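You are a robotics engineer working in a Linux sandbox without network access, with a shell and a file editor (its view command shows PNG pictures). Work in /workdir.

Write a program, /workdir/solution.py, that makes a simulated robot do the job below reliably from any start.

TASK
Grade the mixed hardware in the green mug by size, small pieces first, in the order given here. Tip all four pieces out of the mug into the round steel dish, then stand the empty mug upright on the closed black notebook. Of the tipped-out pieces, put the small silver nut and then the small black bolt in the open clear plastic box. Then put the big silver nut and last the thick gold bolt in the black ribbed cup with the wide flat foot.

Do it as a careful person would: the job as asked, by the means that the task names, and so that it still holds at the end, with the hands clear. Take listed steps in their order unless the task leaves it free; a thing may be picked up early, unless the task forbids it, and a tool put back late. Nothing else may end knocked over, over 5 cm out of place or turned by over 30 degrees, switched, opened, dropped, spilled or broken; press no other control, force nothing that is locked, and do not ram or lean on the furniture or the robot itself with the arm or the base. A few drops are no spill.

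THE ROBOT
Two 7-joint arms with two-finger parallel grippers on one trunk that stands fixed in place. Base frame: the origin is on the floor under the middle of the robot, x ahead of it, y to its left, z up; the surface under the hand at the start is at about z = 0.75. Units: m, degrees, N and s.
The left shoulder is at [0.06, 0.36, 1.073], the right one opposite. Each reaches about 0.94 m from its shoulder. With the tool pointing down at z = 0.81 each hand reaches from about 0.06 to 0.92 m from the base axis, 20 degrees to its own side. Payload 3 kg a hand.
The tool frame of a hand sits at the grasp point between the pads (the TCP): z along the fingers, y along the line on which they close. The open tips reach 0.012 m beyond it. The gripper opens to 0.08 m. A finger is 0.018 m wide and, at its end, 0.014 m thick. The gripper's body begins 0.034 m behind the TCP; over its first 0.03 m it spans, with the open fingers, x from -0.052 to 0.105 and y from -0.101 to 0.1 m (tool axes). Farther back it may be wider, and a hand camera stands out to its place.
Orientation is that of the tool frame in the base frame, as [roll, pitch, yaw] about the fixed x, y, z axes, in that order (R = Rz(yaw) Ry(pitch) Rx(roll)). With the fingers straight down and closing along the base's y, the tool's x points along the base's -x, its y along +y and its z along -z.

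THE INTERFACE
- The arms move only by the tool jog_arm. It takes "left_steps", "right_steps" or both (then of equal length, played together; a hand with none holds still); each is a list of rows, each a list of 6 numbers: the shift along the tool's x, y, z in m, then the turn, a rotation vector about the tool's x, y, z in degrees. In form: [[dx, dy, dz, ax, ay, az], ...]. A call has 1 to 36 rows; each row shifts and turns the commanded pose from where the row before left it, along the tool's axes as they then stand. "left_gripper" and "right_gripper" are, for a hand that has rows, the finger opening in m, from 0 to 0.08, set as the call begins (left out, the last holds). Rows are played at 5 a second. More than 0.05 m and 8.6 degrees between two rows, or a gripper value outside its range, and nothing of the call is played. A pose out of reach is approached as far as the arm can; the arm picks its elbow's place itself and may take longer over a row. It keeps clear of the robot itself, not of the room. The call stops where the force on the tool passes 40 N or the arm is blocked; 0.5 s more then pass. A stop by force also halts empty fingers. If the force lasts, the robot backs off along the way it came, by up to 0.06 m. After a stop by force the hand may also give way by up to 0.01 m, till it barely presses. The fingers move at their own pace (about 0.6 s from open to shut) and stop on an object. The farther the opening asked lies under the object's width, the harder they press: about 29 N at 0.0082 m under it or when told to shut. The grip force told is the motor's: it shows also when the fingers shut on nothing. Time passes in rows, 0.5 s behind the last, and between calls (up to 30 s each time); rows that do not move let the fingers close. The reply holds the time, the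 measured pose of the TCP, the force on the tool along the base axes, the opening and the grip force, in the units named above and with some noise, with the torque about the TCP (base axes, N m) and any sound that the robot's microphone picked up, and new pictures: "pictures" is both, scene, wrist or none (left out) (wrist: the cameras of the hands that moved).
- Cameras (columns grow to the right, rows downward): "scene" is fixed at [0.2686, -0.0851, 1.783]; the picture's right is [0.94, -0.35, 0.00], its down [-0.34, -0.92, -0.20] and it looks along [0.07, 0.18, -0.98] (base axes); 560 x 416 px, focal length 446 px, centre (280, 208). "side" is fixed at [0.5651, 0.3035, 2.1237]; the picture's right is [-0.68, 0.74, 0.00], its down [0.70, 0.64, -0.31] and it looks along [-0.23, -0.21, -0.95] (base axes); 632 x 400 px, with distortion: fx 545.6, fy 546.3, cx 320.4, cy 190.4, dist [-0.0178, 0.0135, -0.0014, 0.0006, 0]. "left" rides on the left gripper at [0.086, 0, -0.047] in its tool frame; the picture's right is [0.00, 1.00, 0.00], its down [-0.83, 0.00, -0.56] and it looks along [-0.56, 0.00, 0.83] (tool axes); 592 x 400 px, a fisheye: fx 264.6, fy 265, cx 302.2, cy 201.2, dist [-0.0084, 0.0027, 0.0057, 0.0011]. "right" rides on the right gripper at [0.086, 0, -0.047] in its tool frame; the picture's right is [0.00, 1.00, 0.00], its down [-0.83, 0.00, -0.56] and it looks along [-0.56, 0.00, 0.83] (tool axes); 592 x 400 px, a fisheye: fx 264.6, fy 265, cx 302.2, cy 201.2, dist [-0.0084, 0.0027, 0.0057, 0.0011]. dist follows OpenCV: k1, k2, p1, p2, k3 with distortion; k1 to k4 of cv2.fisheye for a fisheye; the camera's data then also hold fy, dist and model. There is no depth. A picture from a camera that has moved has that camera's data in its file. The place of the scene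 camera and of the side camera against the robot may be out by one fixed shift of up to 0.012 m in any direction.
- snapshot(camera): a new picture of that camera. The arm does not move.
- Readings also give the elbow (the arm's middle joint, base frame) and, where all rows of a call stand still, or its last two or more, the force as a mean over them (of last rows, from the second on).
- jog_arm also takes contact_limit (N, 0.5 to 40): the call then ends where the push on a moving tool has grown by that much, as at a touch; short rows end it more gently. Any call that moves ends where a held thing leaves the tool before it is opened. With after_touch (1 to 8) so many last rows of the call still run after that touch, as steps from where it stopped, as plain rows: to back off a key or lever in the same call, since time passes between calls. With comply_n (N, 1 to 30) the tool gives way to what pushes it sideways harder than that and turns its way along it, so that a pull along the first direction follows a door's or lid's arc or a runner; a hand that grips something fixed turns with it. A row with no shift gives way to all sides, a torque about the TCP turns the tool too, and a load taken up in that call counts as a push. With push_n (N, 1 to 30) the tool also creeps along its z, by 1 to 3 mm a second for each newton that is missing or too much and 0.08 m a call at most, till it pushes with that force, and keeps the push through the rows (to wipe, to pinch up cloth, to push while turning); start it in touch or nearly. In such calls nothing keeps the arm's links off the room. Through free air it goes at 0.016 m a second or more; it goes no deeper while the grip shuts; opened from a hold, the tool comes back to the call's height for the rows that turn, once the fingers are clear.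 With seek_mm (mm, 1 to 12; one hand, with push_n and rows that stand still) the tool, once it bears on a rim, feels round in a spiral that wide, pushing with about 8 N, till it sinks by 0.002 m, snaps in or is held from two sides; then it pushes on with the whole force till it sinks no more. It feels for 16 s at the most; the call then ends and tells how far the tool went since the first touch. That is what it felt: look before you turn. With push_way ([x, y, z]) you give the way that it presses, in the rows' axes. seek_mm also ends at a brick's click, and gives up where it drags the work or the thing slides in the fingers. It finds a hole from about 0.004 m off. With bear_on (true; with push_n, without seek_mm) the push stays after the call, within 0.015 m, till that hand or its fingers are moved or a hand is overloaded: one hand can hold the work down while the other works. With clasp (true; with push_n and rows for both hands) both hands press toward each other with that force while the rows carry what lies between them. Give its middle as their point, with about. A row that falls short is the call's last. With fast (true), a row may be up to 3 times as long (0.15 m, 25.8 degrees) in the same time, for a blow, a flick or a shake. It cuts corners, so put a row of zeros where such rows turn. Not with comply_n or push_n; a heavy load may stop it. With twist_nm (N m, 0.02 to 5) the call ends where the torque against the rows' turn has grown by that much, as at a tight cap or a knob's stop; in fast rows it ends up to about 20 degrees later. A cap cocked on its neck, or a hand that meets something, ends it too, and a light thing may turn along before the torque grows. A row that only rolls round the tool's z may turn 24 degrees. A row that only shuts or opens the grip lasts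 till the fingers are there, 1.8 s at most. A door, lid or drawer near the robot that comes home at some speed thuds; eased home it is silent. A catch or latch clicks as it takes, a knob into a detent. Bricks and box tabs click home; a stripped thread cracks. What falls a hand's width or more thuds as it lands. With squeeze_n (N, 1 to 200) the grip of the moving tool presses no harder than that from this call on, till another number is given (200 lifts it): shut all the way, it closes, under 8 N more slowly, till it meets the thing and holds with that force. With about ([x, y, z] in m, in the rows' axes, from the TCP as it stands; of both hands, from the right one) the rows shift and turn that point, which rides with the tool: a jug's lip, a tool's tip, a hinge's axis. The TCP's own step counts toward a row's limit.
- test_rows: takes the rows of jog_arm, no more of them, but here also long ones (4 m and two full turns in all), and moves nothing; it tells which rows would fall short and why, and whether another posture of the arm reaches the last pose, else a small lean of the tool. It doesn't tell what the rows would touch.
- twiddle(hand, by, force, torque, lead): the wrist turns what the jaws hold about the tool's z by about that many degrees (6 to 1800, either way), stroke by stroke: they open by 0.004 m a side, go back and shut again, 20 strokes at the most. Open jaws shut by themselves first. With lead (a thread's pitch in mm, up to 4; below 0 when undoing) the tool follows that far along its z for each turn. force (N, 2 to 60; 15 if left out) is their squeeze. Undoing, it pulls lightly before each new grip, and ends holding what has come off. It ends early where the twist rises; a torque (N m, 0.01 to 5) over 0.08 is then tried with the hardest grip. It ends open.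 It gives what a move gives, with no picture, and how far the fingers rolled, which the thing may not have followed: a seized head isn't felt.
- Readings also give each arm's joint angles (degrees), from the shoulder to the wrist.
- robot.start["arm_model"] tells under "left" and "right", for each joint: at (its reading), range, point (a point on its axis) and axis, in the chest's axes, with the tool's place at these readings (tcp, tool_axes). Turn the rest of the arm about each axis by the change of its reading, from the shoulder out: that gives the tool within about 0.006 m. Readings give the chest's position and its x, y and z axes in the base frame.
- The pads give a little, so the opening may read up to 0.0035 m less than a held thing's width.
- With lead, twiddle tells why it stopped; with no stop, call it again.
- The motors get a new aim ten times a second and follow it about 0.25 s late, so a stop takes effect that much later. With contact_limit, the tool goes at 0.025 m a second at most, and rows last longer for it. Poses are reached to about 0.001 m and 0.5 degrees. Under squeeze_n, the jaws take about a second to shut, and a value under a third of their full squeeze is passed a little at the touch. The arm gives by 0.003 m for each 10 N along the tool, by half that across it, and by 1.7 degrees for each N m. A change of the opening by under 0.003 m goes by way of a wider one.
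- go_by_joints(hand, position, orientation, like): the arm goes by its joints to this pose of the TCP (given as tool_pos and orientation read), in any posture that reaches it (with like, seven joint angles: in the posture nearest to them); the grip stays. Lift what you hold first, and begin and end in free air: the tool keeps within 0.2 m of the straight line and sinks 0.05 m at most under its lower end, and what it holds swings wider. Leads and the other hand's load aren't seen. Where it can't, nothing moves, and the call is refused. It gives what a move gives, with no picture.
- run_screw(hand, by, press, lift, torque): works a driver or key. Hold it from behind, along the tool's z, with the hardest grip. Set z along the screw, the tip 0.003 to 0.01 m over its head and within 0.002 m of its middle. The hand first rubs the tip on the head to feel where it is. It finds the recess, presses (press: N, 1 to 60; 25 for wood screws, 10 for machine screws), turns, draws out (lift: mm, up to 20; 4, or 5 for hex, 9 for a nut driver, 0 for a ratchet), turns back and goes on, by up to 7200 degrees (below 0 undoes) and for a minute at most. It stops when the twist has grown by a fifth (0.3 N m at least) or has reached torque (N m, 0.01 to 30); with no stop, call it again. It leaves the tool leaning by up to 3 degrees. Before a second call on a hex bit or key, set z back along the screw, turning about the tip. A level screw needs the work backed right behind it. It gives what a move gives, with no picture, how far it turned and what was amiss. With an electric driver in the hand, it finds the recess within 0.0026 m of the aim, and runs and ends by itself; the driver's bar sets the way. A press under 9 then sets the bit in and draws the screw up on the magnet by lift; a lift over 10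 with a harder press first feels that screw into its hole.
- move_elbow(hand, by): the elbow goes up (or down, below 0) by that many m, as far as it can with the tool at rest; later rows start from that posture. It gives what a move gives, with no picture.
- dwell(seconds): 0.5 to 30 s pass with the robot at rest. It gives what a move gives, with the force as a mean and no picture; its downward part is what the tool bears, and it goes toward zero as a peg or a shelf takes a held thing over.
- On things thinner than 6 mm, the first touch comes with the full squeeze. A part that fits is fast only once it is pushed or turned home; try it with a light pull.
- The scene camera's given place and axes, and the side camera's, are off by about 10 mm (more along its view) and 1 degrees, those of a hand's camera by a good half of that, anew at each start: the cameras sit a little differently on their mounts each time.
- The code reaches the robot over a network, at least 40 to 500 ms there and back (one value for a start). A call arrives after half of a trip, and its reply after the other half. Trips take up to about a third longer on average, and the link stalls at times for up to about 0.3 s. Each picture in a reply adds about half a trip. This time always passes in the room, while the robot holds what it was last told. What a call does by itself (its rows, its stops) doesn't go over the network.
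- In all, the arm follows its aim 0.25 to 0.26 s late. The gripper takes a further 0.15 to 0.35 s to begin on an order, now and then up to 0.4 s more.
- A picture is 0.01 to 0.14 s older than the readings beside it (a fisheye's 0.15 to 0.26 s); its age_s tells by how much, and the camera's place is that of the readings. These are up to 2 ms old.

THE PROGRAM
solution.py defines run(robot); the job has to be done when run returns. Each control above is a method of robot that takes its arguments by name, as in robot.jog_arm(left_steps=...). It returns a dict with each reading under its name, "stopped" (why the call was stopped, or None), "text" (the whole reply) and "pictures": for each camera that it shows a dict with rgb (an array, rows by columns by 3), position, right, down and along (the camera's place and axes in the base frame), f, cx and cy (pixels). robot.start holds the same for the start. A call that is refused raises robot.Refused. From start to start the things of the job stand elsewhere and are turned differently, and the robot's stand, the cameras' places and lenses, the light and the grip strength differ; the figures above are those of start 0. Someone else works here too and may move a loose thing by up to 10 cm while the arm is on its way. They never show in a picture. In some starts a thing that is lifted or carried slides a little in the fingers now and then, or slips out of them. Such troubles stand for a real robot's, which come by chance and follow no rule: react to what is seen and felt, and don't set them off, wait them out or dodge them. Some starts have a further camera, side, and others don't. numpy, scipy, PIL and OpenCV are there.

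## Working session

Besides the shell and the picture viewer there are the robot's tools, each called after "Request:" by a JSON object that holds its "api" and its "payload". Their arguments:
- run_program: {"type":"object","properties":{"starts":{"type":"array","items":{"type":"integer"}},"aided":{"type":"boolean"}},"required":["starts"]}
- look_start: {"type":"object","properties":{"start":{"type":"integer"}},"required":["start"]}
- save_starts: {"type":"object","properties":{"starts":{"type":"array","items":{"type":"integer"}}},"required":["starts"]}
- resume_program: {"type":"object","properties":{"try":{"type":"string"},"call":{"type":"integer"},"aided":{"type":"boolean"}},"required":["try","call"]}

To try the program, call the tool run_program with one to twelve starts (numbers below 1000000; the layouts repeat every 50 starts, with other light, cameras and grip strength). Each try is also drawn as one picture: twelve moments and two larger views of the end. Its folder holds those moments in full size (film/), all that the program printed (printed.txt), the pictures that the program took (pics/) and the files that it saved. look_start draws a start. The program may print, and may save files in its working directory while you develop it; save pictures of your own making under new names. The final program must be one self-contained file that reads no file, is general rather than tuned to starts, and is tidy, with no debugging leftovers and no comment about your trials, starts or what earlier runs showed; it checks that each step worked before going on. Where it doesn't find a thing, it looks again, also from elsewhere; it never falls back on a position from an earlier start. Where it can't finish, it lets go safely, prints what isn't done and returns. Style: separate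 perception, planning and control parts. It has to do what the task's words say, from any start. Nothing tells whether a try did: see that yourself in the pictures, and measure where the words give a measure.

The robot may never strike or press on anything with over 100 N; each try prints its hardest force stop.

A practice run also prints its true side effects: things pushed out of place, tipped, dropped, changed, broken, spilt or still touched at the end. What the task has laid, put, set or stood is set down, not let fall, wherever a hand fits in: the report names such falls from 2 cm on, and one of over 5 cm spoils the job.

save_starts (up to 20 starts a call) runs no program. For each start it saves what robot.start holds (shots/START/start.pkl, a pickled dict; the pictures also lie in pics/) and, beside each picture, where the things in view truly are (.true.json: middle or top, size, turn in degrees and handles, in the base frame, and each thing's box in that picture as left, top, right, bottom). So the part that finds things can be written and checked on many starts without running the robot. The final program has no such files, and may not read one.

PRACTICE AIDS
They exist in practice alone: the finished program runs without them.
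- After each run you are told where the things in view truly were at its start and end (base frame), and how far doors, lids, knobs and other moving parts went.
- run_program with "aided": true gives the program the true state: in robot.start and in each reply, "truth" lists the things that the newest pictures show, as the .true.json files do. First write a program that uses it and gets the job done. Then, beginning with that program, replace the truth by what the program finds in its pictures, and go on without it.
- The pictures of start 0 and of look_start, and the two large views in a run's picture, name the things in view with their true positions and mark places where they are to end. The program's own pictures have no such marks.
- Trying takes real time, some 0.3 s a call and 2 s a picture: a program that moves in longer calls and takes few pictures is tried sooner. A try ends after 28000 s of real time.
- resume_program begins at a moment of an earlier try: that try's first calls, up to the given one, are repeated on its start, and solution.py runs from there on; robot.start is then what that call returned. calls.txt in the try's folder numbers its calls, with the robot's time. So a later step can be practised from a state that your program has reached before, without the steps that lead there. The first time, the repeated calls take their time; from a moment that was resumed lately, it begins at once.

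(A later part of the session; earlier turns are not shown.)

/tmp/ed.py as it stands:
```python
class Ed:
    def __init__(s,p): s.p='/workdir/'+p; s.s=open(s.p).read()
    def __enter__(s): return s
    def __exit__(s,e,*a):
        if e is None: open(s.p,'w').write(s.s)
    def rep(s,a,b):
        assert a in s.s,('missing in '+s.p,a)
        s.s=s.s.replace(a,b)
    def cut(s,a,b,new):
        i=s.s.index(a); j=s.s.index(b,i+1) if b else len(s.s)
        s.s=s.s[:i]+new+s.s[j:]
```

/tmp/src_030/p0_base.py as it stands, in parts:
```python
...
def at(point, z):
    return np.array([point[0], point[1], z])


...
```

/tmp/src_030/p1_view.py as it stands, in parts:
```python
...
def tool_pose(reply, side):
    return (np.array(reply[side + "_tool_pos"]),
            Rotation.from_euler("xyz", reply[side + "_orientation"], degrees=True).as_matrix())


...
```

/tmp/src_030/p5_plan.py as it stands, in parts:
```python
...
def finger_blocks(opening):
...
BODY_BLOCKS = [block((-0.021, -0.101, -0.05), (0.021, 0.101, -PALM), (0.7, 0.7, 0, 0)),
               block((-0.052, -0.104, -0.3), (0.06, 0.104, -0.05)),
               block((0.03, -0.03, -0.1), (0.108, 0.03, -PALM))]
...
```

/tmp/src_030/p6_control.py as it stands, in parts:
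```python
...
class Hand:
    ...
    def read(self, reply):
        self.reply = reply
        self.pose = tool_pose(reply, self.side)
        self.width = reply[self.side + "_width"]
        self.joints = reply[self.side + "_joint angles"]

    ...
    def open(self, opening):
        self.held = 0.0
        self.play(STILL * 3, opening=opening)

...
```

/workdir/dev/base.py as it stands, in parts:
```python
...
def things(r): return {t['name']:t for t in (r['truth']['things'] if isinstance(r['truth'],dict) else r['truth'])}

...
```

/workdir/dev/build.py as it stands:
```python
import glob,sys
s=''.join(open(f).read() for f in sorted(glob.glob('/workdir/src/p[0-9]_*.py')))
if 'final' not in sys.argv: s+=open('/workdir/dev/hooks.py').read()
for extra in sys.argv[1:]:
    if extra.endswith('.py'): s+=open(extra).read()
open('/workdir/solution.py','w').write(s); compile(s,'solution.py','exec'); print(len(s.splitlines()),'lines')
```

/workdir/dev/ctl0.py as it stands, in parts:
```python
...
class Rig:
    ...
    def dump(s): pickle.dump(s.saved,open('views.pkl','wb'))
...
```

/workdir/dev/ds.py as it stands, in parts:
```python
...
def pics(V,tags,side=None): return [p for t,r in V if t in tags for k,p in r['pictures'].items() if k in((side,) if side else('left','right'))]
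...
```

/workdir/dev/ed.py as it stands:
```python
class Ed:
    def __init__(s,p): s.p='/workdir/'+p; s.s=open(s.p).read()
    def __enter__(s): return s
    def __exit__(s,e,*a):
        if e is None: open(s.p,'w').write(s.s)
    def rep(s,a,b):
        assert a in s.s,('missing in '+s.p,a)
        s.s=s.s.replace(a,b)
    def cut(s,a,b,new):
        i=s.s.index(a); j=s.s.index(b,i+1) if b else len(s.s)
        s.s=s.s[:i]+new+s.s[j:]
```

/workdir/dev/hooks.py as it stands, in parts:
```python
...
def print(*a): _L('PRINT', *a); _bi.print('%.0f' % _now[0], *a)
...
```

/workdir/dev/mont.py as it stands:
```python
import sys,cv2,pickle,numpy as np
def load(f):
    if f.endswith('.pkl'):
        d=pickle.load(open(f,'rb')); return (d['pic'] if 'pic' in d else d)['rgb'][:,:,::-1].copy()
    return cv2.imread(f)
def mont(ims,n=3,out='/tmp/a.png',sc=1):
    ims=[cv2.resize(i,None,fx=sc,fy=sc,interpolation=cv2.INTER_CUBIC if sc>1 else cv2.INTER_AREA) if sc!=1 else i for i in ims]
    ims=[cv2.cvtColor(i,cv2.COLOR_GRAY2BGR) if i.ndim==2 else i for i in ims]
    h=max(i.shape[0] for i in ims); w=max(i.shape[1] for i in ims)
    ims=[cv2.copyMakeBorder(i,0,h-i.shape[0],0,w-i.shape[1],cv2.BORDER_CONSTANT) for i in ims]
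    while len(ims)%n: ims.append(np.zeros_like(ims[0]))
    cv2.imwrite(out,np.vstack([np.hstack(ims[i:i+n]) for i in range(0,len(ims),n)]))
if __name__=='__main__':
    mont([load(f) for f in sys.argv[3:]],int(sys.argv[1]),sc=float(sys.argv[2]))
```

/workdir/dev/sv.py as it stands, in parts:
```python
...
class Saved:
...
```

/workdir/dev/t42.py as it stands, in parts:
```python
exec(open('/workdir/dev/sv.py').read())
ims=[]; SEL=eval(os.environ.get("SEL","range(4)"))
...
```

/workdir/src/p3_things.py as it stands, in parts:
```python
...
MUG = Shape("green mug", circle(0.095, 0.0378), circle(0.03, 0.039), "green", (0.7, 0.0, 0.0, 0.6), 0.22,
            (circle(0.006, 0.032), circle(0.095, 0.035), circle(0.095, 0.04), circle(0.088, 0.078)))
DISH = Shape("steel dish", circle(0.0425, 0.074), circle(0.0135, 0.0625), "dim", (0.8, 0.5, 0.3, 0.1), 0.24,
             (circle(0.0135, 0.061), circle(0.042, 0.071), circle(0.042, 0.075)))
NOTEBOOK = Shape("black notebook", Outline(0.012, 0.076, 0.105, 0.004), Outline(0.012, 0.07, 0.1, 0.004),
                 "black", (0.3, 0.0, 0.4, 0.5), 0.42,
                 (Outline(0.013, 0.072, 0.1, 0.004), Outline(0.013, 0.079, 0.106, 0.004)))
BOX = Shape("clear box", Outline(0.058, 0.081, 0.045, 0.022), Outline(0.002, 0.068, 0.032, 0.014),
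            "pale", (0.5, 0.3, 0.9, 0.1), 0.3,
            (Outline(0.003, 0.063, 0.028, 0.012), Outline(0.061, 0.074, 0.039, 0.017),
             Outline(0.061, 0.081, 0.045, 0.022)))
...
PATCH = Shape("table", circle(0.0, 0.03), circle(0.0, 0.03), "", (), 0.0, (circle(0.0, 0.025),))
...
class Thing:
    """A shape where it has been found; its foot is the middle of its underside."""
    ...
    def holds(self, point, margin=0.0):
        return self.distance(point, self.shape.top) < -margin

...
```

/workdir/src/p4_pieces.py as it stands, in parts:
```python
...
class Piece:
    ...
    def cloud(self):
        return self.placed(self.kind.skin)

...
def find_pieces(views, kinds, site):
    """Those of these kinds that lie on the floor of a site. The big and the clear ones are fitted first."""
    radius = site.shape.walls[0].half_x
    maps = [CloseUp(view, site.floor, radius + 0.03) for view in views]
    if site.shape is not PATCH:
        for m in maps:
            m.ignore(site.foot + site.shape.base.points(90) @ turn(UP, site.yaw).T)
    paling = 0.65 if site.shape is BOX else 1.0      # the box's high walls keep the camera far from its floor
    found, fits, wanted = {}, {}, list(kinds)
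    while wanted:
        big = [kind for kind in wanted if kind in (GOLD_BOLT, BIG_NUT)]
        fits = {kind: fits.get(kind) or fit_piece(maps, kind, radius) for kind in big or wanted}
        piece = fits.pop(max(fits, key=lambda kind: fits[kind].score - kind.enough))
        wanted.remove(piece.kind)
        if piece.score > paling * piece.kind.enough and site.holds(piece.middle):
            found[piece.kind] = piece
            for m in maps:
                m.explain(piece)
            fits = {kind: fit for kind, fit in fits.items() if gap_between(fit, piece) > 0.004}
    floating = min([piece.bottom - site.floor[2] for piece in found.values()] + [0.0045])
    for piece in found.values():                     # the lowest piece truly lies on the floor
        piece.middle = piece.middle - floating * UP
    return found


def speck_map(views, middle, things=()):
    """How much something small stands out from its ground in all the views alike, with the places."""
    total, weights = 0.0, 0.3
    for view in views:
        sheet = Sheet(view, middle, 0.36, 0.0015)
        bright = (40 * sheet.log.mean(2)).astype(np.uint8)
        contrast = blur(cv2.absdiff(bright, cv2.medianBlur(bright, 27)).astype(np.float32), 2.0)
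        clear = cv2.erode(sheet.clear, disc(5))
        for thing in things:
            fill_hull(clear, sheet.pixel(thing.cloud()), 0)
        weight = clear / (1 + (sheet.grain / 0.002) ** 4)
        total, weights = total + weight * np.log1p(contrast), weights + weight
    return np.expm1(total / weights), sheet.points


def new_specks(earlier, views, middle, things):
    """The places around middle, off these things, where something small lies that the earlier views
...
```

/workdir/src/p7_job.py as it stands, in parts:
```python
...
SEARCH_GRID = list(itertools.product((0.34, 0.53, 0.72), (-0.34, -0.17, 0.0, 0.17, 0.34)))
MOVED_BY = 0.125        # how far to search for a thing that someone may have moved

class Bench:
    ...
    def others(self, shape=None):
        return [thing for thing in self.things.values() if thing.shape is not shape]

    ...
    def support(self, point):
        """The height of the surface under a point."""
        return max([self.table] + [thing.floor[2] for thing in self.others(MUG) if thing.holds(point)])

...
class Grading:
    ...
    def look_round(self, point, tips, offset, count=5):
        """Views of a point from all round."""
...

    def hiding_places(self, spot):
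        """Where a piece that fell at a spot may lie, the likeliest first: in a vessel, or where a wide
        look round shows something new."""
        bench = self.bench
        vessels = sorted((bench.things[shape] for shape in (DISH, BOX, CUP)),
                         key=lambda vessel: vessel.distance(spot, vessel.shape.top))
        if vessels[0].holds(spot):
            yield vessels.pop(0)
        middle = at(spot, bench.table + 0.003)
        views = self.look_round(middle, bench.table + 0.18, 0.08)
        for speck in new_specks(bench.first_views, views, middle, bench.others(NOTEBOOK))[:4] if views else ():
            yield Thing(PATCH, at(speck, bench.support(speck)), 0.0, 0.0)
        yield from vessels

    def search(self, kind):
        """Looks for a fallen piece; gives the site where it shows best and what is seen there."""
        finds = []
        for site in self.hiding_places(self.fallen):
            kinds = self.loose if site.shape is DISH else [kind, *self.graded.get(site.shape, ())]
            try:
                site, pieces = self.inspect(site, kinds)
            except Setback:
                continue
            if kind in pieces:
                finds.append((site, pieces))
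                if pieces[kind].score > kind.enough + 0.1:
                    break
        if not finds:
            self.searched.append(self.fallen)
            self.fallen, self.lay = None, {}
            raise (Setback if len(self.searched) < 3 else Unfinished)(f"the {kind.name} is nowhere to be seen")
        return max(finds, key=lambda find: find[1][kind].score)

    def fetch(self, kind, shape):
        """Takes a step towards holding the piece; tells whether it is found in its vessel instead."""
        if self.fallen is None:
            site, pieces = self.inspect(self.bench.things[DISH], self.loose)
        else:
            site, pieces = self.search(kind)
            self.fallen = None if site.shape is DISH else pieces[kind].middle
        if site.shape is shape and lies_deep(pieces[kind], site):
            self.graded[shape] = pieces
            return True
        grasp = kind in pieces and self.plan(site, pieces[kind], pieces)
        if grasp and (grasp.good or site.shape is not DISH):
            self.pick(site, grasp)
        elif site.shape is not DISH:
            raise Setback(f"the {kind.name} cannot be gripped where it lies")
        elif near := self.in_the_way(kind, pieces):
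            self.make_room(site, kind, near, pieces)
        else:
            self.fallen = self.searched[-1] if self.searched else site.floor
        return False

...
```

```bash
cd /workdir; cat > /tmp/e.py <<'E'
import sys; sys.path.insert(0,'/workdir/dev')
from ed import Ed
with Ed('src/p4_pieces.py') as e:
    e.rep("piece.kind.enough and site.holds(piece.middle):","piece.kind.enough and site.holds(piece.middle, 0.005):")
    e.rep("weight = clear / (1 + (sheet.grain / 0.002) ** 4)\n        total,","weight = clear / (1 + (sheet.grain / 0.0025) ** 4)\n        total,")
with Ed('src/p7_job.py') as e:
    e.rep("MOVED_BY = 0.125 ","TABLE_EDGE = 0.22       # nothing lies nearer to the robot, and the forearm would sweep low to look there\nMOVED_BY = 0.125 ")
    e.cut('''    def hiding_places(self, spot):''','''            kinds = self.loose if''','''    def hiding_places(self, spot, goal):
        """Where a piece that fell at a spot may lie, the likeliest first: in the vessel below, where a
        wide look round shows something new, or at either end of its way."""
        bench = self.bench
        vessels = [thing for thing in bench.others(MUG) if thing.shape is not NOTEBOOK]
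        yield from (vessel for vessel in vessels if vessel.holds(spot, -0.02))
        for middle in (spot, (spot + bench.things[DISH].foot) / 2):
            middle = at(middle, bench.table + 0.003)
            if views := self.look_round(middle, bench.table + 0.18, 0.08):
                specks = new_specks(bench.first_views, views, middle, bench.others(NOTEBOOK))
                for speck in specks[specks[:, 0] > TABLE_EDGE][:3]:
                    yield Thing(PATCH, at(speck, bench.support(speck)), 0.0, 0.0)
        yield from (vessel for vessel in vessels if vessel.shape in (DISH, goal) and not vessel.holds(spot, -0.02))

    def search(self, kind, shape):
        """Looks for a fallen piece; gives the site where it shows best and what is seen there."""
        finds = []
        for site in self.hiding_places(self.fallen, shape):
''')
    e.rep('''                finds.append((site, pieces))
                if pieces[kind].score > kind.enough + 0.1:
                    break
''','''                if site.shape is PATCH or pieces[kind].score > kind.enough + 0.1:
                    return site, pieces
                finds.append((site, pieces))
''')
    e.rep('''            site, pieces = self.search(kind)
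            self.fallen = None if site.shape is DISH else pieces[kind].middle
''','''            site, pieces = self.search(kind, shape)
            self.fallen = None if site.shape is DISH else self.fallen
''')
E
python3 /tmp/e.py; grep -n "def hiding_places" -A88 src/p7_job.py
```

```text
379:    def hiding_places(self, spot, goal):
380-        """Where a piece that fell at a spot may lie, the likeliest first: in the vessel below, where a
381-        wide look round shows something new, or at either end of its way."""
382-        bench = self.bench
383-        vessels = [thing for thing in bench.others(MUG) if thing.shape is not NOTEBOOK]
384-        yield from (vessel for vessel in vessels if vessel.holds(spot, -0.02))
385-        for middle in (spot, (spot + bench.things[DISH].foot) / 2):
386-            middle = at(middle, bench.table + 0.003)
387-            if views := self.look_round(middle, bench.table + 0.18, 0.08):
388-                specks = new_specks(bench.first_views, views, middle, bench.others(NOTEBOOK))
389-                for speck in specks[specks[:, 0] > TABLE_EDGE][:3]:
390-                    yield Thing(PATCH, at(speck, bench.support(speck)), 0.0, 0.0)
391-        yield from (vessel for vessel in vessels if vessel.shape in (DISH, goal) and not vessel.holds(spot, -0.02))
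392-
393-    def search(self, kind, shape):
394-        """Looks for a fallen piece; gives the site where it shows best and what is seen there."""
395-        finds = []
396-        for site in self.hiding_places(self.fallen, shape):
397-            kinds = self.loose if site.shape is DISH else [kind, *self.graded.get(site.shape, ())]
398-            try:
399-                site, pieces = self.inspect(site, kinds)
400-            except Setback:
401-                continue
402-            if kind in pieces:
403-                if site.shape is PATCH or pieces[kind].score > kind.enough + 0.1:
404-                    return site, pieces
405-                finds.append((site, pieces))
406-        if not finds:
407-            self.searched.append(self.fallen)
408-            self.fallen, self.lay = None, {}
409-            raise (Setback if len(self.searched) < 3 else Unfinished)(f"the {kind.name} is nowhere to be seen")
410-        return max(finds, key=lambda find: find[1][kind].score)
411-
412-    def fetch(self, kind, shape):
413-        """Takes a step towards holding the piece; tells whether it is found in its vessel instead."""
414-        if self.fallen is None:
415-            site, pieces = self.inspect(self.bench.things[DISH], self.loose)
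416-        else:
417-            site, pieces = self.search(kind, shape)
418-            self.fallen = None if site.shape is DISH else self.fallen
419-        if site.shape is shape and lies_deep(pieces[kind], site):
420-            self.graded[shape] = pieces
421-            return True
422-        grasp = kind in pieces and self.plan(site, pieces[kind], pieces)
423-        if grasp and (grasp.good or site.shape is not DISH):
424-            self.pick(site, grasp)
425-        elif site.shape is not DISH:
426-            raise Setback(f"the {kind.name} cannot be gripped where it lies")
427-        elif near := self.in_the_way(kind, pieces):
428-            self.make_room(site, kind, near, pieces)
429-        else:
430-            self.fallen = self.searched[-1] if self.searched else site.floor
431-        return False
432-
433-    def deliver(self, kind, shape):
434-        """Puts the held piece in its vessel and tells whether it is seen there."""
435-        before = self.bench.things.get(shape)
436-        vessel, _ = self.bench.locate(self.hand, shape)
437-        inside = list(self.graded[shape].values()) if before and apart(before.foot, vessel.foot) < 0.01 else []
438-        self.put(vessel, inside)
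439-        self.fallen = vessel.floor
440-        vessel, pieces = self.inspect(vessel, [kind, *self.graded[shape]], 3)
441-        if kind not in pieces or not lies_deep(pieces[kind], vessel):
442-            return False
443-        self.graded[shape].update(pieces)
444-        return True
445-
446-    def attempt(self, kind, shape):
447-        """Goes on from wherever the last attempt has ended; tells whether the piece is in its vessel."""
448-        try:
449-            if self.hand.held and self.grasp.kind is not kind:
450-                self.put(self.bench.locate(self.hand, DISH)[0], [])
451-            if not self.hand.held and self.fetch(kind, shape):
452-                return True
453-            return bool(self.hand.held) and self.deliver(kind, shape)
454-        except Slipped:
455-            if self.grasp.kind is kind:
456-                self.fallen = self.hand.pose[0]
457-            raise
458-
459-    def run(self, kind, shape):
460-        self.shifted, self.dragged, self.lay, self.fallen, self.searched = [], [], {}, None, []
461-        persist(lambda: self.attempt(kind, shape), self.hand, 24, f"the {kind.name} is not in the {shape.name}")
462-        self.loose.remove(kind)
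463-
464-    def let_go(self):
465-        """Puts a piece that is still held back in the dish."""
466-        if self.hand.held:
467-            self.put(self.bench.locate(self.hand, DISH)[0], [])
```

```bash
cd /workdir; python3 - <<'E'
import json
def d(a,b,c,e): return {'drop small silver nut':[a],'drop small black bolt':[b],'drop big silver nut':[c],'drop thick gold bolt':[e]}
json.dump({'32':d(.6,.4,.45,.8),'3':d(.4,.6,.7,.5),'6':d(.72,.35,.3,.85),'18':d(.7,.7,.8,.3),'30':d(.3,.8,.55,.45),'10':d(.8,.3,.65,.65)},open('/workdir/dev/faults.json','w'))
E
python3 dev/build.py dev/faults.py
```

```text
1839 lines
```

Request:
{"api": "run_program", "payload": {"starts": [282,303,306,268,280,310], "aided": true}}

```text
start 282: the program ran to its end; ended at 736 s after 211 calls; force stops 0; side effects: none; picture: runs/033_start282/film.png
truly, at the start (base frame, m): mug middle [0.35, -0.248, 0.797], turned -90.0 degrees; steel parts dish middle [0.327, -0.008, 0.771], turned 73.0 degrees; notebook middle [0.556, -0.179, 0.756], turned -86.0 degrees; spares box middle [0.339, 0.309, 0.78], turned 52.0 degrees; short five-millimetre bolt middle [0.331, -0.239, 0.76], turned -85.0 degrees; ten-millimetre nut middle [0.346, -0.212, 0.761], turned -90.0 degrees; ribbed end cap middle [0.791, -0.034, 0.762], turned 113.0 degrees; short eight-millimetre bolt middle [0.371, -0.234, 0.762], turned -90.0 degrees; big silver bolt middle [0.55, -0.35, 0.771], turned -78.0 degrees; big silver nut middle [0.55, -0.35, 0.765], turned -78.0 degrees; yellow bolt middle [0.515, -0.29, 0.768], turned -78.0 degrees; yellow nut middle [0.515, -0.29, 0.764], turned -78.0 degrees; soldering iron middle [0.644, -0.565, 0.793], turned -90.0 degrees; green circuit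 board middle [0.63, -0.45, 0.76], turned -82.0 degrees; soldering iron rest middle [0.65, -0.565, 0.778], turned -90.0 degrees; small black pot middle [0.839, 0.073, 0.767], turned -90.0 degrees
truly, at the end (base frame, m): mug middle [0.543, -0.19, 0.81], turned -140.0 degrees; steel parts dish middle [0.327, -0.008, 0.771], turned 74.0 degrees; notebook middle [0.556, -0.179, 0.756], turned -86.0 degrees; spares box middle [0.339, 0.309, 0.78], turned 52.0 degrees; short five-millimetre bolt middle [0.317, 0.285, 0.757], turned -12.0 degrees; ten-millimetre nut middle [0.786, -0.032, 0.762], turned -34.0 degrees; ribbed end cap middle [0.791, -0.035, 0.762], turned 112.0 degrees; short eight-millimetre bolt middle [0.798, -0.027, 0.759], turned 124.0 degrees; soldering iron middle [0.644, -0.565, 0.793], turned -90.0 degrees; big silver bolt middle [0.55, -0.35, 0.771], turned -78.0 degrees; big silver nut middle [0.55, -0.35, 0.765], turned -78.0 degrees; yellow bolt middle [0.515, -0.29, 0.768], turned -78.0 degrees; yellow nut middle [0.515, -0.29, 0.764], turned -78.0 degrees; green circuit board middle [0.63, -0.45, 0.76], turned -82.0 degrees; soldering iron cord middle [0.581, -0.651, 0.757]; vented controller lid middle [0.559, 0.278, 0.784], turned -61.0 degrees
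truly, parts that move: controller power button slides from 0 (shut) to 2 (open) mm: -0 at the start, -0 to -0 on the way, -0 at the end; touch pad slides from 0 (shut) to 1 (open) mm: -0 at the start, -0 to -0 on the way, -0 at the end; space key slides from 0 (shut) to 1 (open) mm: -0 at the start, -0 to -0 on the way, -0 at the end; ctrl key slides from 0 (shut) to 1 (open) mm: -0 at the start, -0 to -0 on the way, -0 at the end
163 the small silver nut is not in the clear box: it has slipped from the fingers; trying again
350 the small black bolt is not in the clear box: it has slipped from the fingers; trying again
492 the big silver nut is not in the black cup: it has slipped from the fingers; trying again
653 the thick gold bolt is not in the black cup: it has slipped from the fingers; trying again

start 303: the program ran to its end; ended at 939 s after 250 calls; force stops 1, the hardest at 40 N; side effects: none; picture: runs/033_start303/film.png
truly, at the start (base frame, m): mug middle [0.35, -0.298, 0.797], turned -90.0 degrees; steel parts dish middle [0.4, 0.067, 0.771], turned -92.0 degrees; notebook middle [0.636, -0.178, 0.756], turned 1.0 degrees; six-millimetre nut middle [0.348, -0.298, 0.759], turned -90.0 degrees; spares box middle [0.378, 0.37, 0.78], turned -122.0 degrees; short five-millimetre bolt middle [0.331, -0.289, 0.76], turned -85.0 degrees; ten-millimetre nut middle [0.346, -0.262, 0.761], turned -90.0 degrees; ribbed end cap middle [0.59, 0.078, 0.762], turned -143.0 degrees; short eight-millimetre bolt middle [0.371, -0.284, 0.762], turned -90.0 degrees; vented controller lid middle [0.559, 0.228, 0.784], turned -61.0 degrees; black controller box middle [0.566, 0.231, 0.766], turned -69.0 degrees; small black pot middle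 [0.84, 0.023, 0.767], turned -90.0 degrees; long six-millimetre bolt middle [0.868, 0.14, 0.754], turned 143.0 degrees; six-millimetre washer middle [0.877, 0.072, 0.751], turned -65.0 degrees; six-millimetre washer middle [0.889, 0.092, 0.751], turned -90.0 degrees; short six-millimetre bolt middle [0.901, 0.176, 0.754], turned 157.0 degrees
truly, at the end (base frame, m): mug middle [0.626, -0.19, 0.81], turned -142.0 degrees; steel parts dish middle [0.389, 0.066, 0.771], turned -92.0 degrees; notebook middle [0.636, -0.178, 0.756], turned 1.0 degrees; spares box middle [0.378, 0.37, 0.78], turned -122.0 degrees; ten-millimetre nut middle [0.588, 0.074, 0.762], turned 142.0 degrees; ribbed end cap middle [0.59, 0.078, 0.762], turned -143.0 degrees; short eight-millimetre bolt middle [0.602, 0.084, 0.759], turned 114.0 degrees; big silver bolt middle [0.55, -0.4, 0.771], turned -78.0 degrees; big silver nut middle [0.55, -0.4, 0.765], turned -78.0 degrees; yellow bolt middle [0.515, -0.34, 0.768], turned -78.0 degrees; yellow nut middle [0.515, -0.34, 0.764], turned -78.0 degrees; soldering iron middle [0.644, -0.615, 0.793], turned -90.0 degrees; green circuit board middle [0.63, -0.5, 0.76], turned -82.0 degrees; black controller box cord middle [0.667, 0.478, 0.764]; long six-millimetre bolt middle [0.646, 0.412, 0.754], turned 110.0 degrees; soldering iron cord middle [0.581, -0.701, 0.757]
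truly, parts that move: controller power button slides from 0 (shut) to 2 (open) mm: -0 at the start, -0 to -0 on the way, -0 at the end; touch pad slides from 0 (shut) to 1 (open) mm: -0 at the start, -0 to -0 on the way, -0 at the end
177 the small silver nut is not in the clear box: it has slipped from the fingers; trying again
323 the small black bolt is not in the clear box: the fingers have missed the small black bolt; trying again
360 the small black bolt is not in the clear box: the fingers have missed the small black bolt; trying again
398 the small black bolt is not in the clear box: the fingers have missed the small black bolt; trying again
492 the small black bolt is not in the clear box: it has slipped from the fingers; trying again
656 the big silver nut is not in the black cup: it has slipped from the fingers; trying again
828 the thick gold bolt is not in the black cup: it has slipped from the fingers; trying again

start 306: the program ran to its end; ended at 1045 s after 277 calls; force stops 0; side effects: none; picture: runs/033_start306/film.png
truly, at the start (base frame, m): mug middle [0.35, -0.248, 0.797], turned -90.0 degrees; steel parts dish middle [0.391, 0.094, 0.771], turned -50.0 degrees; notebook middle [0.542, -0.162, 0.756], turned 81.0 degrees; spares box middle [0.325, 0.347, 0.78], turned 26.0 degrees; short five-millimetre bolt middle [0.331, -0.239, 0.76], turned -85.0 degrees; ten-millimetre nut middle [0.346, -0.212, 0.761], turned -90.0 degrees; ribbed end cap middle [0.733, 0.063, 0.762], turned 117.0 degrees; short eight-millimetre bolt middle [0.371, -0.234, 0.762], turned -90.0 degrees; big silver bolt middle [0.55, -0.35, 0.771], turned -78.0 degrees; big silver nut middle [0.55, -0.35, 0.765], turned -78.0 degrees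; yellow bolt middle [0.515, -0.29, 0.768], turned -78.0 degrees; yellow nut middle [0.515, -0.29, 0.764], turned -78.0 degrees; vented controller lid middle [0.559, 0.278, 0.784], turned -61.0 degrees; green circuit board middle [0.63, -0.45, 0.76], turned -82.0 degrees; soldering iron middle [0.644, -0.565, 0.793], turned -90.0 degrees; black controller box middle [0.566, 0.281, 0.766], turned -69.0 degrees
truly, at the end (base frame, m): mug middle [0.534, -0.174, 0.81], turned -133.0 degrees; steel parts dish middle [0.391, 0.093, 0.771], turned -50.0 degrees; notebook middle [0.542, -0.162, 0.756], turned 81.0 degrees; six-millimetre nut middle [0.359, 0.332, 0.756], turned 95.0 degrees; spares box middle [0.325, 0.347, 0.78], turned 26.0 degrees; short five-millimetre bolt middle [0.279, 0.336, 0.757], turned -7.0 degrees; ten-millimetre nut middle [0.731, 0.061, 0.758], turned -107.0 degrees; ribbed end cap middle [0.733, 0.063, 0.762], turned 117.0 degrees; short eight-millimetre bolt middle [0.733, 0.062, 0.766], turned 156.0 degrees; soldering iron middle [0.644, -0.565, 0.793], turned -90.0 degrees; big silver bolt middle [0.55, -0.35, 0.771], turned -78.0 degrees; big silver nut middle [0.55, -0.35, 0.765], turned -78.0 degrees; yellow bolt middle [0.515, -0.29, 0.768], turned -78.0 degrees; yellow nut middle [0.515, -0.29, 0.764], turned -78.0 degrees; green circuit board middle [0.63, -0.45, 0.76], turned -82.0 degrees; soldering iron cord middle [0.581, -0.651, 0.757]
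truly, parts that move: touch pad slides from 0 (shut) to 1 (open) mm: -0 at the start, -0 to -0 on the way, -0 at the end; controller power button slides from 0 (shut) to 2 (open) mm: -0 at the start, -0 to -0 on the way, -0 at the end
175 the small silver nut is not in the clear box: it has slipped from the fingers; trying again
374 the small black bolt is not in the clear box: it has slipped from the fingers; trying again
450 the small black bolt is not in the clear box: the fingers have missed the small black bolt; trying again
604 the big silver nut is not in the black cup: it has slipped from the fingers; trying again
693 the big silver nut is not in the black cup: the arm has fallen short; trying again
931 the thick gold bolt is not in the black cup: it has slipped from the fingers; trying again

start 268: the program ran to its end; ended at 1624 s after 443 calls; force stops 1, the hardest at 42 N; side effects: controller/cap was pushed out of place; picture: runs/033_start268/film.png
truly, at the start (base frame, m): mug middle [0.35, -0.298, 0.797], turned -90.0 degrees; steel parts dish middle [0.296, -0.084, 0.771], turned 46.0 degrees; notebook middle [0.587, -0.166, 0.756], turned -82.0 degrees; spares box middle [0.3, 0.195, 0.78], turned -94.0 degrees; short five-millimetre bolt middle [0.331, -0.289, 0.76], turned -85.0 degrees; ten-millimetre nut middle [0.346, -0.262, 0.761], turned -90.0 degrees; ribbed end cap middle [0.77, 0.122, 0.762], turned -89.0 degrees; short eight-millimetre bolt middle [0.371, -0.284, 0.762], turned -90.0 degrees; big silver bolt middle [0.55, -0.4, 0.771], turned -78.0 degrees; big silver nut middle [0.55, -0.4, 0.765], turned -78.0 degrees; yellow bolt middle [0.515, -0.34, 0.768], turned -78.0 degrees; yellow nut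 middle [0.515, -0.34, 0.764], turned -78.0 degrees; green circuit board middle [0.63, -0.5, 0.76], turned -82.0 degrees; soldering iron middle [0.644, -0.615, 0.793], turned -90.0 degrees; soldering iron rest middle [0.65, -0.615, 0.778], turned -90.0 degrees; vented controller lid middle [0.559, 0.228, 0.784], turned -61.0 degrees
truly, at the end (base frame, m): mug middle [0.573, -0.177, 0.81], turned -134.0 degrees; steel parts dish middle [0.296, -0.084, 0.771], turned 46.0 degrees; notebook middle [0.587, -0.166, 0.756], turned -82.0 degrees; spares box middle [0.3, 0.195, 0.78], turned -94.0 degrees; short five-millimetre bolt middle [0.273, -0.097, 0.767], turned 115.0 degrees; ten-millimetre nut middle [0.306, -0.108, 0.768], turned -62.0 degrees; ribbed end cap middle [0.77, 0.122, 0.762], turned -89.0 degrees; short eight-millimetre bolt middle [0.285, -0.062, 0.769], turned -152.0 degrees; big silver bolt middle [0.55, -0.4, 0.771], turned -78.0 degrees; big silver nut middle [0.55, -0.4, 0.765], turned -78.0 degrees; yellow bolt middle [0.515, -0.34, 0.768], turned -78.0 degrees; yellow nut middle [0.515, -0.34, 0.764], turned -78.0 degrees; soldering iron middle [0.644, -0.615, 0.793], turned -90.0 degrees; green circuit board middle [0.63, -0.5, 0.76], turned -82.0 degrees; black controller box cord middle [0.667, 0.487, 0.764]; controller plug middle [0.768, 0.6, 0.88], turned -90.0 degrees
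truly, parts that move: controller power button slides from 0 (shut) to 2 (open) mm: -0 at the start, -0 to -0 on the way, -0 at the end; touch pad slides from 0 (shut) to 1 (open) mm: -0 at the start, -0 to -0 on the way, -0 at the end
168 the small silver nut is not in the clear box: it has slipped from the fingers; trying again
250 the small silver nut is not in the clear box: the arm was stopped; trying again
384 the small silver nut is not in the clear box: the small silver nut is nowhere to be seen; trying again
664 the small silver nut is not in the clear box: the small silver nut is nowhere to be seen; trying again
896 the small silver nut is not in the clear box: the arm was stopped; trying again
963 the small silver nut is not in the clear box: the arm was stopped; trying again
1028 the small silver nut is not in the clear box: the arm was stopped; trying again
1096 the small silver nut is not in the clear box: the arm was stopped; trying again
1162 the small silver nut is not in the clear box: the arm was stopped; trying again
1226 the small silver nut is not in the clear box: the arm was stopped; trying again
1292 the small silver nut is not in the clear box: the arm was stopped; trying again
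1358 the small silver nut is not in the clear box: the arm was stopped; trying again
1423 the small silver nut is not in the clear box: the arm was stopped; trying again
1489 the small silver nut is not in the clear box: the arm was stopped; trying again
1554 the small silver nut is not in the clear box: the arm was stopped; trying again
1620 the small silver nut is not in the clear box: the arm was stopped; trying again
1620 Stopped: the small silver nut is not in the clear box. Not done: put the small silver nut in the clear box; put the small black bolt in the clear box; put the big silver nut in the black cup; put the thick gold bolt in the black cup.

start 280: the program ran to its end; ended at 753 s after 210 calls; force stops 0; side effects: none; picture: runs/033_start280/film.png
truly, at the start (base frame, m): mug middle [0.4, -0.248, 0.797], turned -90.0 degrees; steel parts dish middle [0.377, -0.006, 0.771], turned -173.0 degrees; notebook middle [0.609, -0.138, 0.756], turned 73.0 degrees; spares box middle [0.35, 0.295, 0.78], turned 175.0 degrees; ten-millimetre nut middle [0.396, -0.212, 0.761], turned -90.0 degrees; ribbed end cap middle [0.764, 0.098, 0.762], turned 29.0 degrees; short eight-millimetre bolt middle [0.421, -0.234, 0.762], turned -90.0 degrees; vented controller lid middle [0.609, 0.278, 0.784], turned -61.0 degrees; yellow bolt middle [0.565, -0.29, 0.768], turned -78.0 degrees; yellow nut middle [0.565, -0.29, 0.764], turned -78.0 degrees; big silver bolt middle [0.6, -0.35, 0.771], turned -78.0 degrees; big silver nut middle [0.6, -0.35, 0.765], turned -78.0 degrees; black controller box middle [0.616, 0.281, 0.766], turned -69.0 degrees; green circuit board middle [0.68, -0.45, 0.76], turned -82.0 degrees; soldering iron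 middle [0.694, -0.565, 0.793], turned -90.0 degrees
truly, at the end (base frame, m): mug middle [0.601, -0.146, 0.81], turned -134.0 degrees; steel parts dish middle [0.377, -0.006, 0.771], turned -173.0 degrees; notebook middle [0.609, -0.138, 0.756], turned 73.0 degrees; spares box middle [0.35, 0.295, 0.78], turned 175.0 degrees; short five-millimetre bolt middle [0.407, 0.005, 0.767], turned 134.0 degrees; ten-millimetre nut middle [0.351, -0.019, 0.772], turned 128.0 degrees; ribbed end cap middle [0.764, 0.098, 0.762], turned 29.0 degrees; short eight-millimetre bolt middle [0.376, -0.008, 0.769], turned 130.0 degrees; soldering iron middle [0.694, -0.565, 0.793], turned -90.0 degrees; big silver bolt middle [0.6, -0.35, 0.771], turned -78.0 degrees; big silver nut middle [0.6, -0.35, 0.765], turned -78.0 degrees; yellow bolt middle [0.565, -0.29, 0.768], turned -78.0 degrees; yellow nut middle [0.565, -0.29, 0.764], turned -78.0 degrees; vented controller lid middle [0.609, 0.278, 0.784], turned -61.0 degrees; soldering iron cord middle [0.631, -0.651, 0.757]; green circuit board middle [0.68, -0.45, 0.76], turned -82.0 degrees
truly, parts that move: controller power button slides from 0 (shut) to 2 (open) mm: -0 at the start, -0 to -0 on the way, -0 at the end
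162 the small silver nut is not in the clear box: it has slipped from the fingers; trying again
251 the small silver nut is not in the clear box: the small silver nut is nowhere to be seen; trying again
497 the small silver nut is not in the clear box: the small silver nut is nowhere to be seen; trying again
744 Stopped: the small silver nut is nowhere to be seen. Not done: put the small silver nut in the clear box; put the small black bolt in the clear box; put the big silver nut in the black cup; put the thick gold bolt in the black cup.

start 310: the program ran to its end; ended at 1561 s after 498 calls; force stops 0; side effects: none; picture: runs/033_start310/film.png
truly, at the start (base frame, m): mug middle [0.35, -0.298, 0.797], turned -90.0 degrees; steel parts dish middle [0.315, -0.098, 0.771], turned 64.0 degrees; notebook middle [0.56, -0.21, 0.756], turned -90.0 degrees; spares box middle [0.293, 0.388, 0.78], turned -107.0 degrees; ten-millimetre nut middle [0.346, -0.262, 0.761], turned -90.0 degrees; ribbed end cap middle [0.55, -0.035, 0.762], turned -48.0 degrees; short eight-millimetre bolt middle [0.371, -0.284, 0.762], turned -90.0 degrees; big silver bolt middle [0.55, -0.4, 0.771], turned -78.0 degrees; big silver nut middle [0.55, -0.4, 0.765], turned -78.0 degrees; yellow bolt middle [0.515, -0.34, 0.768], turned -78.0 degrees; soldering iron middle [0.644, -0.615, 0.793], turned -90.0 degrees
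truly, at the end (base frame, m): mug middle [0.547, -0.222, 0.81], turned -141.0 degrees; steel parts dish middle [0.315, -0.098, 0.771], turned 64.0 degrees; notebook middle [0.56, -0.21, 0.756], turned -90.0 degrees; six-millimetre nut middle [0.281, 0.292, 0.752], turned 107.0 degrees; spares box middle [0.293, 0.388, 0.78], turned -107.0 degrees; short five-millimetre bolt middle [0.302, -0.041, 0.768], turned 14.0 degrees; ten-millimetre nut middle [0.299, -0.053, 0.772], turned 29.0 degrees; ribbed end cap middle [0.55, -0.035, 0.762], turned -48.0 degrees; short eight-millimetre bolt middle [0.276, -0.075, 0.769], turned 119.0 degrees; big silver bolt middle [0.55, -0.4, 0.771], turned -78.0 degrees; big silver nut middle [0.55, -0.4, 0.765], turned -78.0 degrees; yellow bolt middle [0.515, -0.34, 0.768], turned -78.0 degrees; yellow nut middle [0.515, -0.34, 0.764], turned -78.0 degrees; soldering iron middle [0.644, -0.615, 0.793], turned -90.0 degrees; green circuit board middle [0.63, -0.5, 0.76], turned -82.0 degrees; black controller box cord middle [0.667, 0.478, 0.764]
truly, parts that move: controller power button slides from 0 (shut) to 2 (open) mm: -0 at the start, -0 to -0 on the way, -0 at the end; touch pad slides from 0 (shut) to 1 (open) mm: -0 at the start, -0 to -0 on the way, -0 at the end
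 has slipped from the fingers; trying again
221 the small silver nut is not in the clear box: the arm was stopped; trying again
284 the small silver nut is not in the clear box: the fingers have missed the small silver nut; trying again
345 the small silver nut is not in the clear box: the fingers have missed the small silver nut; trying again
405 the small silver nut is not in the clear box: the fingers have missed the small silver nut; trying again
467 the small silver nut is not in the clear box: the fingers have missed the small silver nut; trying again
527 the small silver nut is not in the clear box: the arm was stopped; trying again
588 the small silver nut is not in the clear box: the arm was stopped; trying again
649 the small silver nut is not in the clear box: the arm was stopped; trying again
709 the small silver nut is not in the clear box: the arm was stopped; trying again
770 the small silver nut is not in the clear box: the arm was stopped; trying again
832 the small silver nut is not in the clear box: the fingers have missed the small silver nut; trying again
893 the small silver nut is not in the clear box: the arm was stopped; trying again
953 the small silver nut is not in the clear box: the arm was stopped; trying again
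1014 the small silver nut is not in the clear box: the fingers have missed the small silver nut; trying again
1072 the small silver nut is not in the clear box: the arm was stopped; trying again
1132 the small silver nut is not in the clear box: the fingers have missed the small silver nut; trying again
1190 the small silver nut is not in the clear box: the fingers have missed the small silver nut; trying again
1254 the small silver nut is not in the clear box: the fingers have missed the small silver nut; trying again
1314 the small silver nut is not in the clear box: the arm was stopped; trying again
1376 the small silver nut is not in the clear box: the fingers have missed the small silver nut; trying again
1435 the small silver nut is not in the clear box: the arm was stopped; trying again
1495 the small silver nut is not in the clear box: the arm was stopped; trying again
1556 the small silver nut is not in the clear box: the fingers have missed the small silver nut; trying again
1556 Stopped: the small silver nut is not in the clear box. Not done: put the small silver nut in the clear box; put the small black bolt in the clear box; put the big silver nut in the black cup; put the thick gold bolt in the black cup.
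```

```bash
cd /workdir; for r in 268 280 310; do echo == $r; grep -E "SPECKS|FAULT|PRINT|piece .*small silver nut|grasp small sil|release|stopped" runs/033_start$r/log.txt | sed -E 's/ q \[[^]]*\]//; s/ +/ /g; s/the small silver nut is not in the clear box//; s/stopped in row ([0-9]+) \(left hand\)/STOP\1/; s/small silver //' | cut -c1-150 | awk '/FAULT/{f=1} f' | head -17; done
python3 - <<'E'
import pickle,numpy as np
for r in (268,280,310):
    S=pickle.load(open(f'/workdir/runs/033_start{r}/saved.pkl','rb')); last=None
    for s in S:
        if s[0]=='pic':
            for t in s[2].get('truth') or []:
                if t['name']=='six-millimetre nut' and t['centre']!=last: last=t['centre']; print(r,s[1],last,end=' | ')
    print()
E
```

```text
== 268
 35 158.9 FAULT drop nut 0.7
 40 168.2 PRINT : it has slipped from the fingers; trying again
 45 187.6 piece clear box | nut UNSEEN true [ -2.8 -76.8 59.6]
 50 207.0 SPECKS 5 [[68.0, 263.0], [45.0, 471.0]] 1.4s
 55 224.8 SPECKS 5 [[529.0, 180.0], [69.0, 257.0]] 1.2s
 60 243.1 piece table | nut 0.22 tilt 95 at [ 7.4 -13.4 5.8] err [240.7 50.7 -56.8]
 60 243.1 grasp nut firm cost 0.2 width 5.8 open 15.9 at [536.7 166.7 763.7] lean 0 0.3s
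 61 248.8 . l jog 10 {'left_gripper': 0.01594444596047593} [541.9 168.3 798.3] w20.6 f [-1.6 -1. 5.2] PIC STOP8: the force on the tool passed its limi
 62 250.3 PRINT : the arm was stopped; trying again
 67 266.5 piece clear box | nut UNSEEN true [ -2.8 -76.8 59.6]
 72 285.0 SPECKS 5 [[68.0, 263.0], [570.0, 143.0], [530.0, 179.0], [72.0, 474.0]] 1.1s
 77 303.5 piece table | nut UNSEEN true [-274.2 -26.5 62.6]
 82 321.1 piece table | nut UNSEEN true [-233.7 -62.5 62.6]
 87 339.8 SPECKS 5 [[528.0, 180.0], [69.0, 257.0]] 1.2s
 92 358.2 piece table | nut UNSEEN true [-231.8 -64.2 62.6]
 98 384.0 piece steel dish | nut UNSEEN true [ 0.4 201.2 49.1]
 98 384.0 PRINT : the nut is nowhere to be seen; trying again
== 280
 35 151.2 FAULT drop nut 0.3
 40 161.6 PRINT : it has slipped from the fingers; trying again
 45 180.0 piece clear box | nut UNSEEN true [ 28. -213.2 1.9]
 50 198.8 SPECKS 5 [[67.0, 268.0]] 1.4s
 55 216.1 SPECKS 5 [[319.0, -88.0]] 1.3s
 60 233.6 piece table | nut UNSEEN true [ 57.4 168.1 4.9]
 65 250.7 piece steel dish | nut UNSEEN true [-0.8 87.6 -8.6]
 65 250.7 PRINT : the nut is nowhere to be seen; trying again
 70 270.7 piece steel dish | nut UNSEEN true [-0.8 87.6 -8.6]
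 75 290.4 release steel dish at [ 15.3 -27.8 13.3] tips 1.3 lean 0 0.2s
 77 298.4 . l jog 11 {'contact_limit': 3.0} [391. -35.2 776.8] w7.7 f [ 0.3 -0.5 0.8] STOP11: the force on the tool changed by as muc
 84 318.2 piece steel dish | nut UNSEEN true [-0.8 87.6 -8.6]
 89 337.6 release steel dish at [33.7 0.7 13.3] tips 1.3 lean 0 0.3s
 91 343.9 . l jog 12 {'contact_limit': 3.0} [410.7 -6.9 777.1] w14.0 f [0.1 0.3 0. ] STOP12: the force on the tool changed by as muc
 98 362.1 piece steel dish | nut UNSEEN true [-0.8 87.6 -8.6]
103 381.0 release steel dish at [-12.3 24.9 13.3] tips 1.3 lean 0 0.3s
112 405.4 piece steel dish | nut UNSEEN true [-0.8 87.6 -8.6]
== 310
 35 148.5 FAULT drop nut 0.8
 40 159.2 PRINT : it has slipped from the fingers; trying again
 45 176.6 piece clear box | nut UNSEEN true [ -9. -98.8 -1.3]
 50 192.8 SPECKS 5 [[66.0, 451.0], [283.0, 288.0], [28.0, 489.0], [67.0, 270.0]] 1.2s
 55 208.1 piece table | nut 0.32 tilt 4 at [-0.5 -0.6 2.9] err [-0.4 -0.8 1.2]
 55 208.1 grasp nut firm cost 4.3 width 11.3 open 21.4 at [285.3 282.8 764.4] lean 26 0.4s
 58 220.0 . l jog 3 {'contact_limit': 3.0} [285.3 282.7 772.5] w20.9 f [ 0.2 0.1 -0.1] STOP3: the force on the tool changed by as much
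 59 220.8 PRINT : the arm was stopped; trying again
 64 237.4 piece clear box | nut UNSEEN true [ -9. -98.8 -1.3]
 69 254.4 SPECKS 5 [[66.0, 451.0], [283.0, 288.0], [28.0, 490.0], [67.0, 270.0]] 1.0s
 74 269.6 piece table | nut 0.34 tilt 16 at [-0.5 -0.8 3.8] err [-0.4 -1. 2.1]
 74 269.6 grasp nut firm cost 4.3 width 11.4 open 21.4 at [285.3 282.6 764.4] lean 26 0.4s
 78 282.2 . l jog 6 {'contact_limit': 3.0} [286.5 281.6 772.3] w21.2 f [ 0.6 0.6 -0.1] STOP4: the force on the tool changed by as much
 80 284.1 PRINT : the fingers have missed the nut; trying again
 85 300.7 piece clear box | nut UNSEEN true [ -9. -98.8 -1.3]
 90 316.9 SPECKS 5 [[66.0, 451.0], [283.0, 288.0], [28.0, 490.0], [67.0, 270.0]] 0.9s
 95 331.7 piece table | nut 0.33 tilt 8 at [-0.5 -0.7 3.2] err [-0.4 -0.9 1.5]
268 3 [0.348, -0.298, 0.759] | 268 24 [0.299, -0.076, 0.766] | 268 39 [0.296, 0.116, 0.813] | 
280 8 [0.398, -0.248, 0.759] | 280 19 [0.391, -0.031, 0.769] | 280 39 [0.376, 0.08, 0.755] | 
310 3 [0.348, -0.298, 0.759] | 310 24 [0.285, -0.114, 0.766] | 310 39 [0.283, 0.288, 0.752] | 310 122 [0.281, 0.292, 0.752] | 
```

```bash
cd /workdir; cat > dev/t45.py <<'E'
exec(open('/workdir/dev/sv.py').read())
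import re
S=Saved('033_start310'); L=open('/workdir/runs/033_start310/log.txt').read().splitlines()
box=[e for e in S.things if e[3]=='clear box' and e[6]][-1]; B=Thing(BOX,*box[6]); print(B.foot*1e3,B.yaw,box[7]*1e3)
for i,l in enumerate(L):
    if 'contact_limit' in l and 'stopped' in l and ' l jog' in l:
        c=int(l.split()[0]); pos=np.array(re.search(r'\} \[([^\]]*)\]',l).group(1).split(),float)/1e3
        k=max(x for x in S.pics if x<c); axes=tool_pose(S.pics[k],'left')[1]; w=S.pics[k]['left_width']
        P=(B.cloud()-pos)@axes
        out=[]
        for name,bl in zip(['tip','flare','root','palm','body','cam'],finger_blocks(w)+BODY_BLOCKS):
            d=((P@bl[0].T-bl[1])/np.linalg.norm(bl[0],axis=1)).max(1); j=d.argmin(); out.append((round(d[j]*1e3,1),name,(P[j]*1e3).round().tolist()))
        print(c,pos*1e3,'z',(axes[:,2]*100).round(),'y',(axes[:,1]*100).round(),sorted(out)[:2])
        if c>260: break
E
OMP_NUM_THREADS=1 python3 dev/t45.py | cut -c1-200; grep -E "^ *(5[6-9]|7[5-9]) " runs/033_start310/log.txt | cut -c1-170
python3 dev/mont.py 2 1 $(ls runs/033_start310/pics/*left.png | awk -F/ '{n=$NF+0; if(n>=56&&n<=57||n>=75&&n<=76)print}' | head -2)
```

```text
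[292.  386.8 750.3] 73.0 [293. 388. 780.]
58 [285.3 282.7 772.5] z [-23.  37. -90.] y [-84.  38.  37.] [(np.float64(8.6), 'palm', [-28.0, 18.0, -29.0]), (np.float64(10.3), 'root', [-21.0, 46.0, -19.0])]
78 [286.5 281.6 772.3] z [-23.  37. -90.] y [-84.  38.  37.] [(np.float64(9.2), 'palm', [-28.0, 19.0, -28.0]), (np.float64(10.7), 'root', [-22.0, 48.0, -18.0])]
98 [283.9 277.6 771.4] z [-29.  25. -92.] y [-85.  38.  37.] [(np.float64(7.7), 'palm', [-29.0, 19.0, -32.0]), (np.float64(12.6), 'body', [-45.0, 2.0, -37.0])]
139 [283.7 287.3 772.6] z [-17.  48. -86.] y [-89.  30.  34.] [(np.float64(11.4), 'palm', [-30.0, 12.0, -27.0]), (np.float64(12.3), 'root', [-23.0, 53.0, -14.0])]
159 [281.9 281.4 772.3] z [-23.  37. -90.] y [-84.  38.  37.] [(np.float64(10.7), 'palm', [-31.0, 16.0, -29.0]), (np.float64(12.3), 'root', [-23.0, 50.0, -17.0])]
178 [281.6 281.5 772.6] z [-23.  37. -90.] y [-85.  38.  37.] [(np.float64(11.1), 'palm', [-31.0, 15.0, -29.0]), (np.float64(12.3), 'root', [-23.0, 49.0, -17.0])]
197 [281.8 282.1 772.5] z [-23.  37. -90.] y [-84.  38.  37.] [(np.float64(10.2), 'palm', [-30.0, 15.0, -29.0]), (np.float64(11.4), 'root', [-22.0, 50.0, -17.0])]
216 [280.9 281.8 772.4] z [-23.  37. -90.] y [-84.  39.  37.] [(np.float64(10.7), 'palm', [-31.0, 14.0, -29.0]), (np.float64(12.0), 'root', [-23.0, 49.0, -17.0])]
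235 [281.6 282.3 772.4] z [-23.  38. -90.] y [-84.  38.  38.] [(np.float64(10.3), 'palm', [-30.0, 15.0, -29.0]), (np.float64(11.5), 'root', [-22.0, 49.0, -17.0])]
255 [281.1 281.5 772.5] z [-23.  37. -90.] y [-84.  38.  37.] [(np.float64(11.1), 'palm', [-31.0, 15.0, -29.0]), (np.float64(12.2), 'root', [-23.0, 49.0, -17.0])]
275 [282.  281.9 772.4] z [-23.  37. -90.] y [-84.  39.  37.] [(np.float64(10.0), 'palm', [-30.0, 16.0, -29.0]), (np.float64(11.8), 'root', [-23.0, 47.0, -18.0])]
 56 217.9   . l jog 36 {'left_gripper': 0.021404481634317116} [285.1 282.9 777.7] w20.9 f [-0.8 -0.4 -0.2] q [  3   8  18 167 -35  32 118]  
 57 218.7   . l jog 1 {'left_gripper': 0.021404481634317116} [284.9 283.  777.7] w20.9 f [-0.3  1.   0. ] q [  3   8  18 167 -35  32 118] PIC 
 58 220.0   . l jog 3 {'contact_limit': 3.0} [285.3 282.7 772.5] w20.9 f [ 0.2  0.1 -0.1] q [  9   9  12 166 -35  30 118]  stopped in row 3 (left hand): the force on the 
 59 220.8   . l jog 1  [284.8 283.3 792.1] w20.9 f [-0.3  0.8  0.4] q [  8   3  14 168 -29  33 113]  
 59 220.8 PRINT the small silver nut is not in the clear box: the arm was stopped; trying again
 75 279.0   . l jog 36 {'left_gripper': 0.02143887095472808} [285.3 282.4 779. ] w21.2 f [ 0.1  0.2 -1.1] q [ -7   8  27 167 -36  33 119]  
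 76 279.8   . l jog 1 {'left_gripper': 0.02143887095472808} [285.3 282.4 779.1] w21.2 f [ 0.3 -0.8 -0.4] q [ -7   8  27 167 -36  33 119] PIC 
 77 280.9   . l jog 2 {'contact_limit': 3.0} [285.2 282.7 773.6] w21.2 f [0.2 0.9 0. ] q [  3   9  18 166 -36  32 119]  
 78 282.2   . l jog 6 {'contact_limit': 3.0} [286.5 281.6 772.3] w21.2 f [ 0.6  0.6 -0.1] q [  5   9  16 166 -36  31 119]  stopped in row 4 (left hand): the force on the 
 79 283.3   . l jog 3 {'left_gripper': 0.02143887095472808} [286.4 281.6 772.3] w21.2 f [-0.2 -0.1  0.3] q [  5   9  16 166 -36  31 119]  
```

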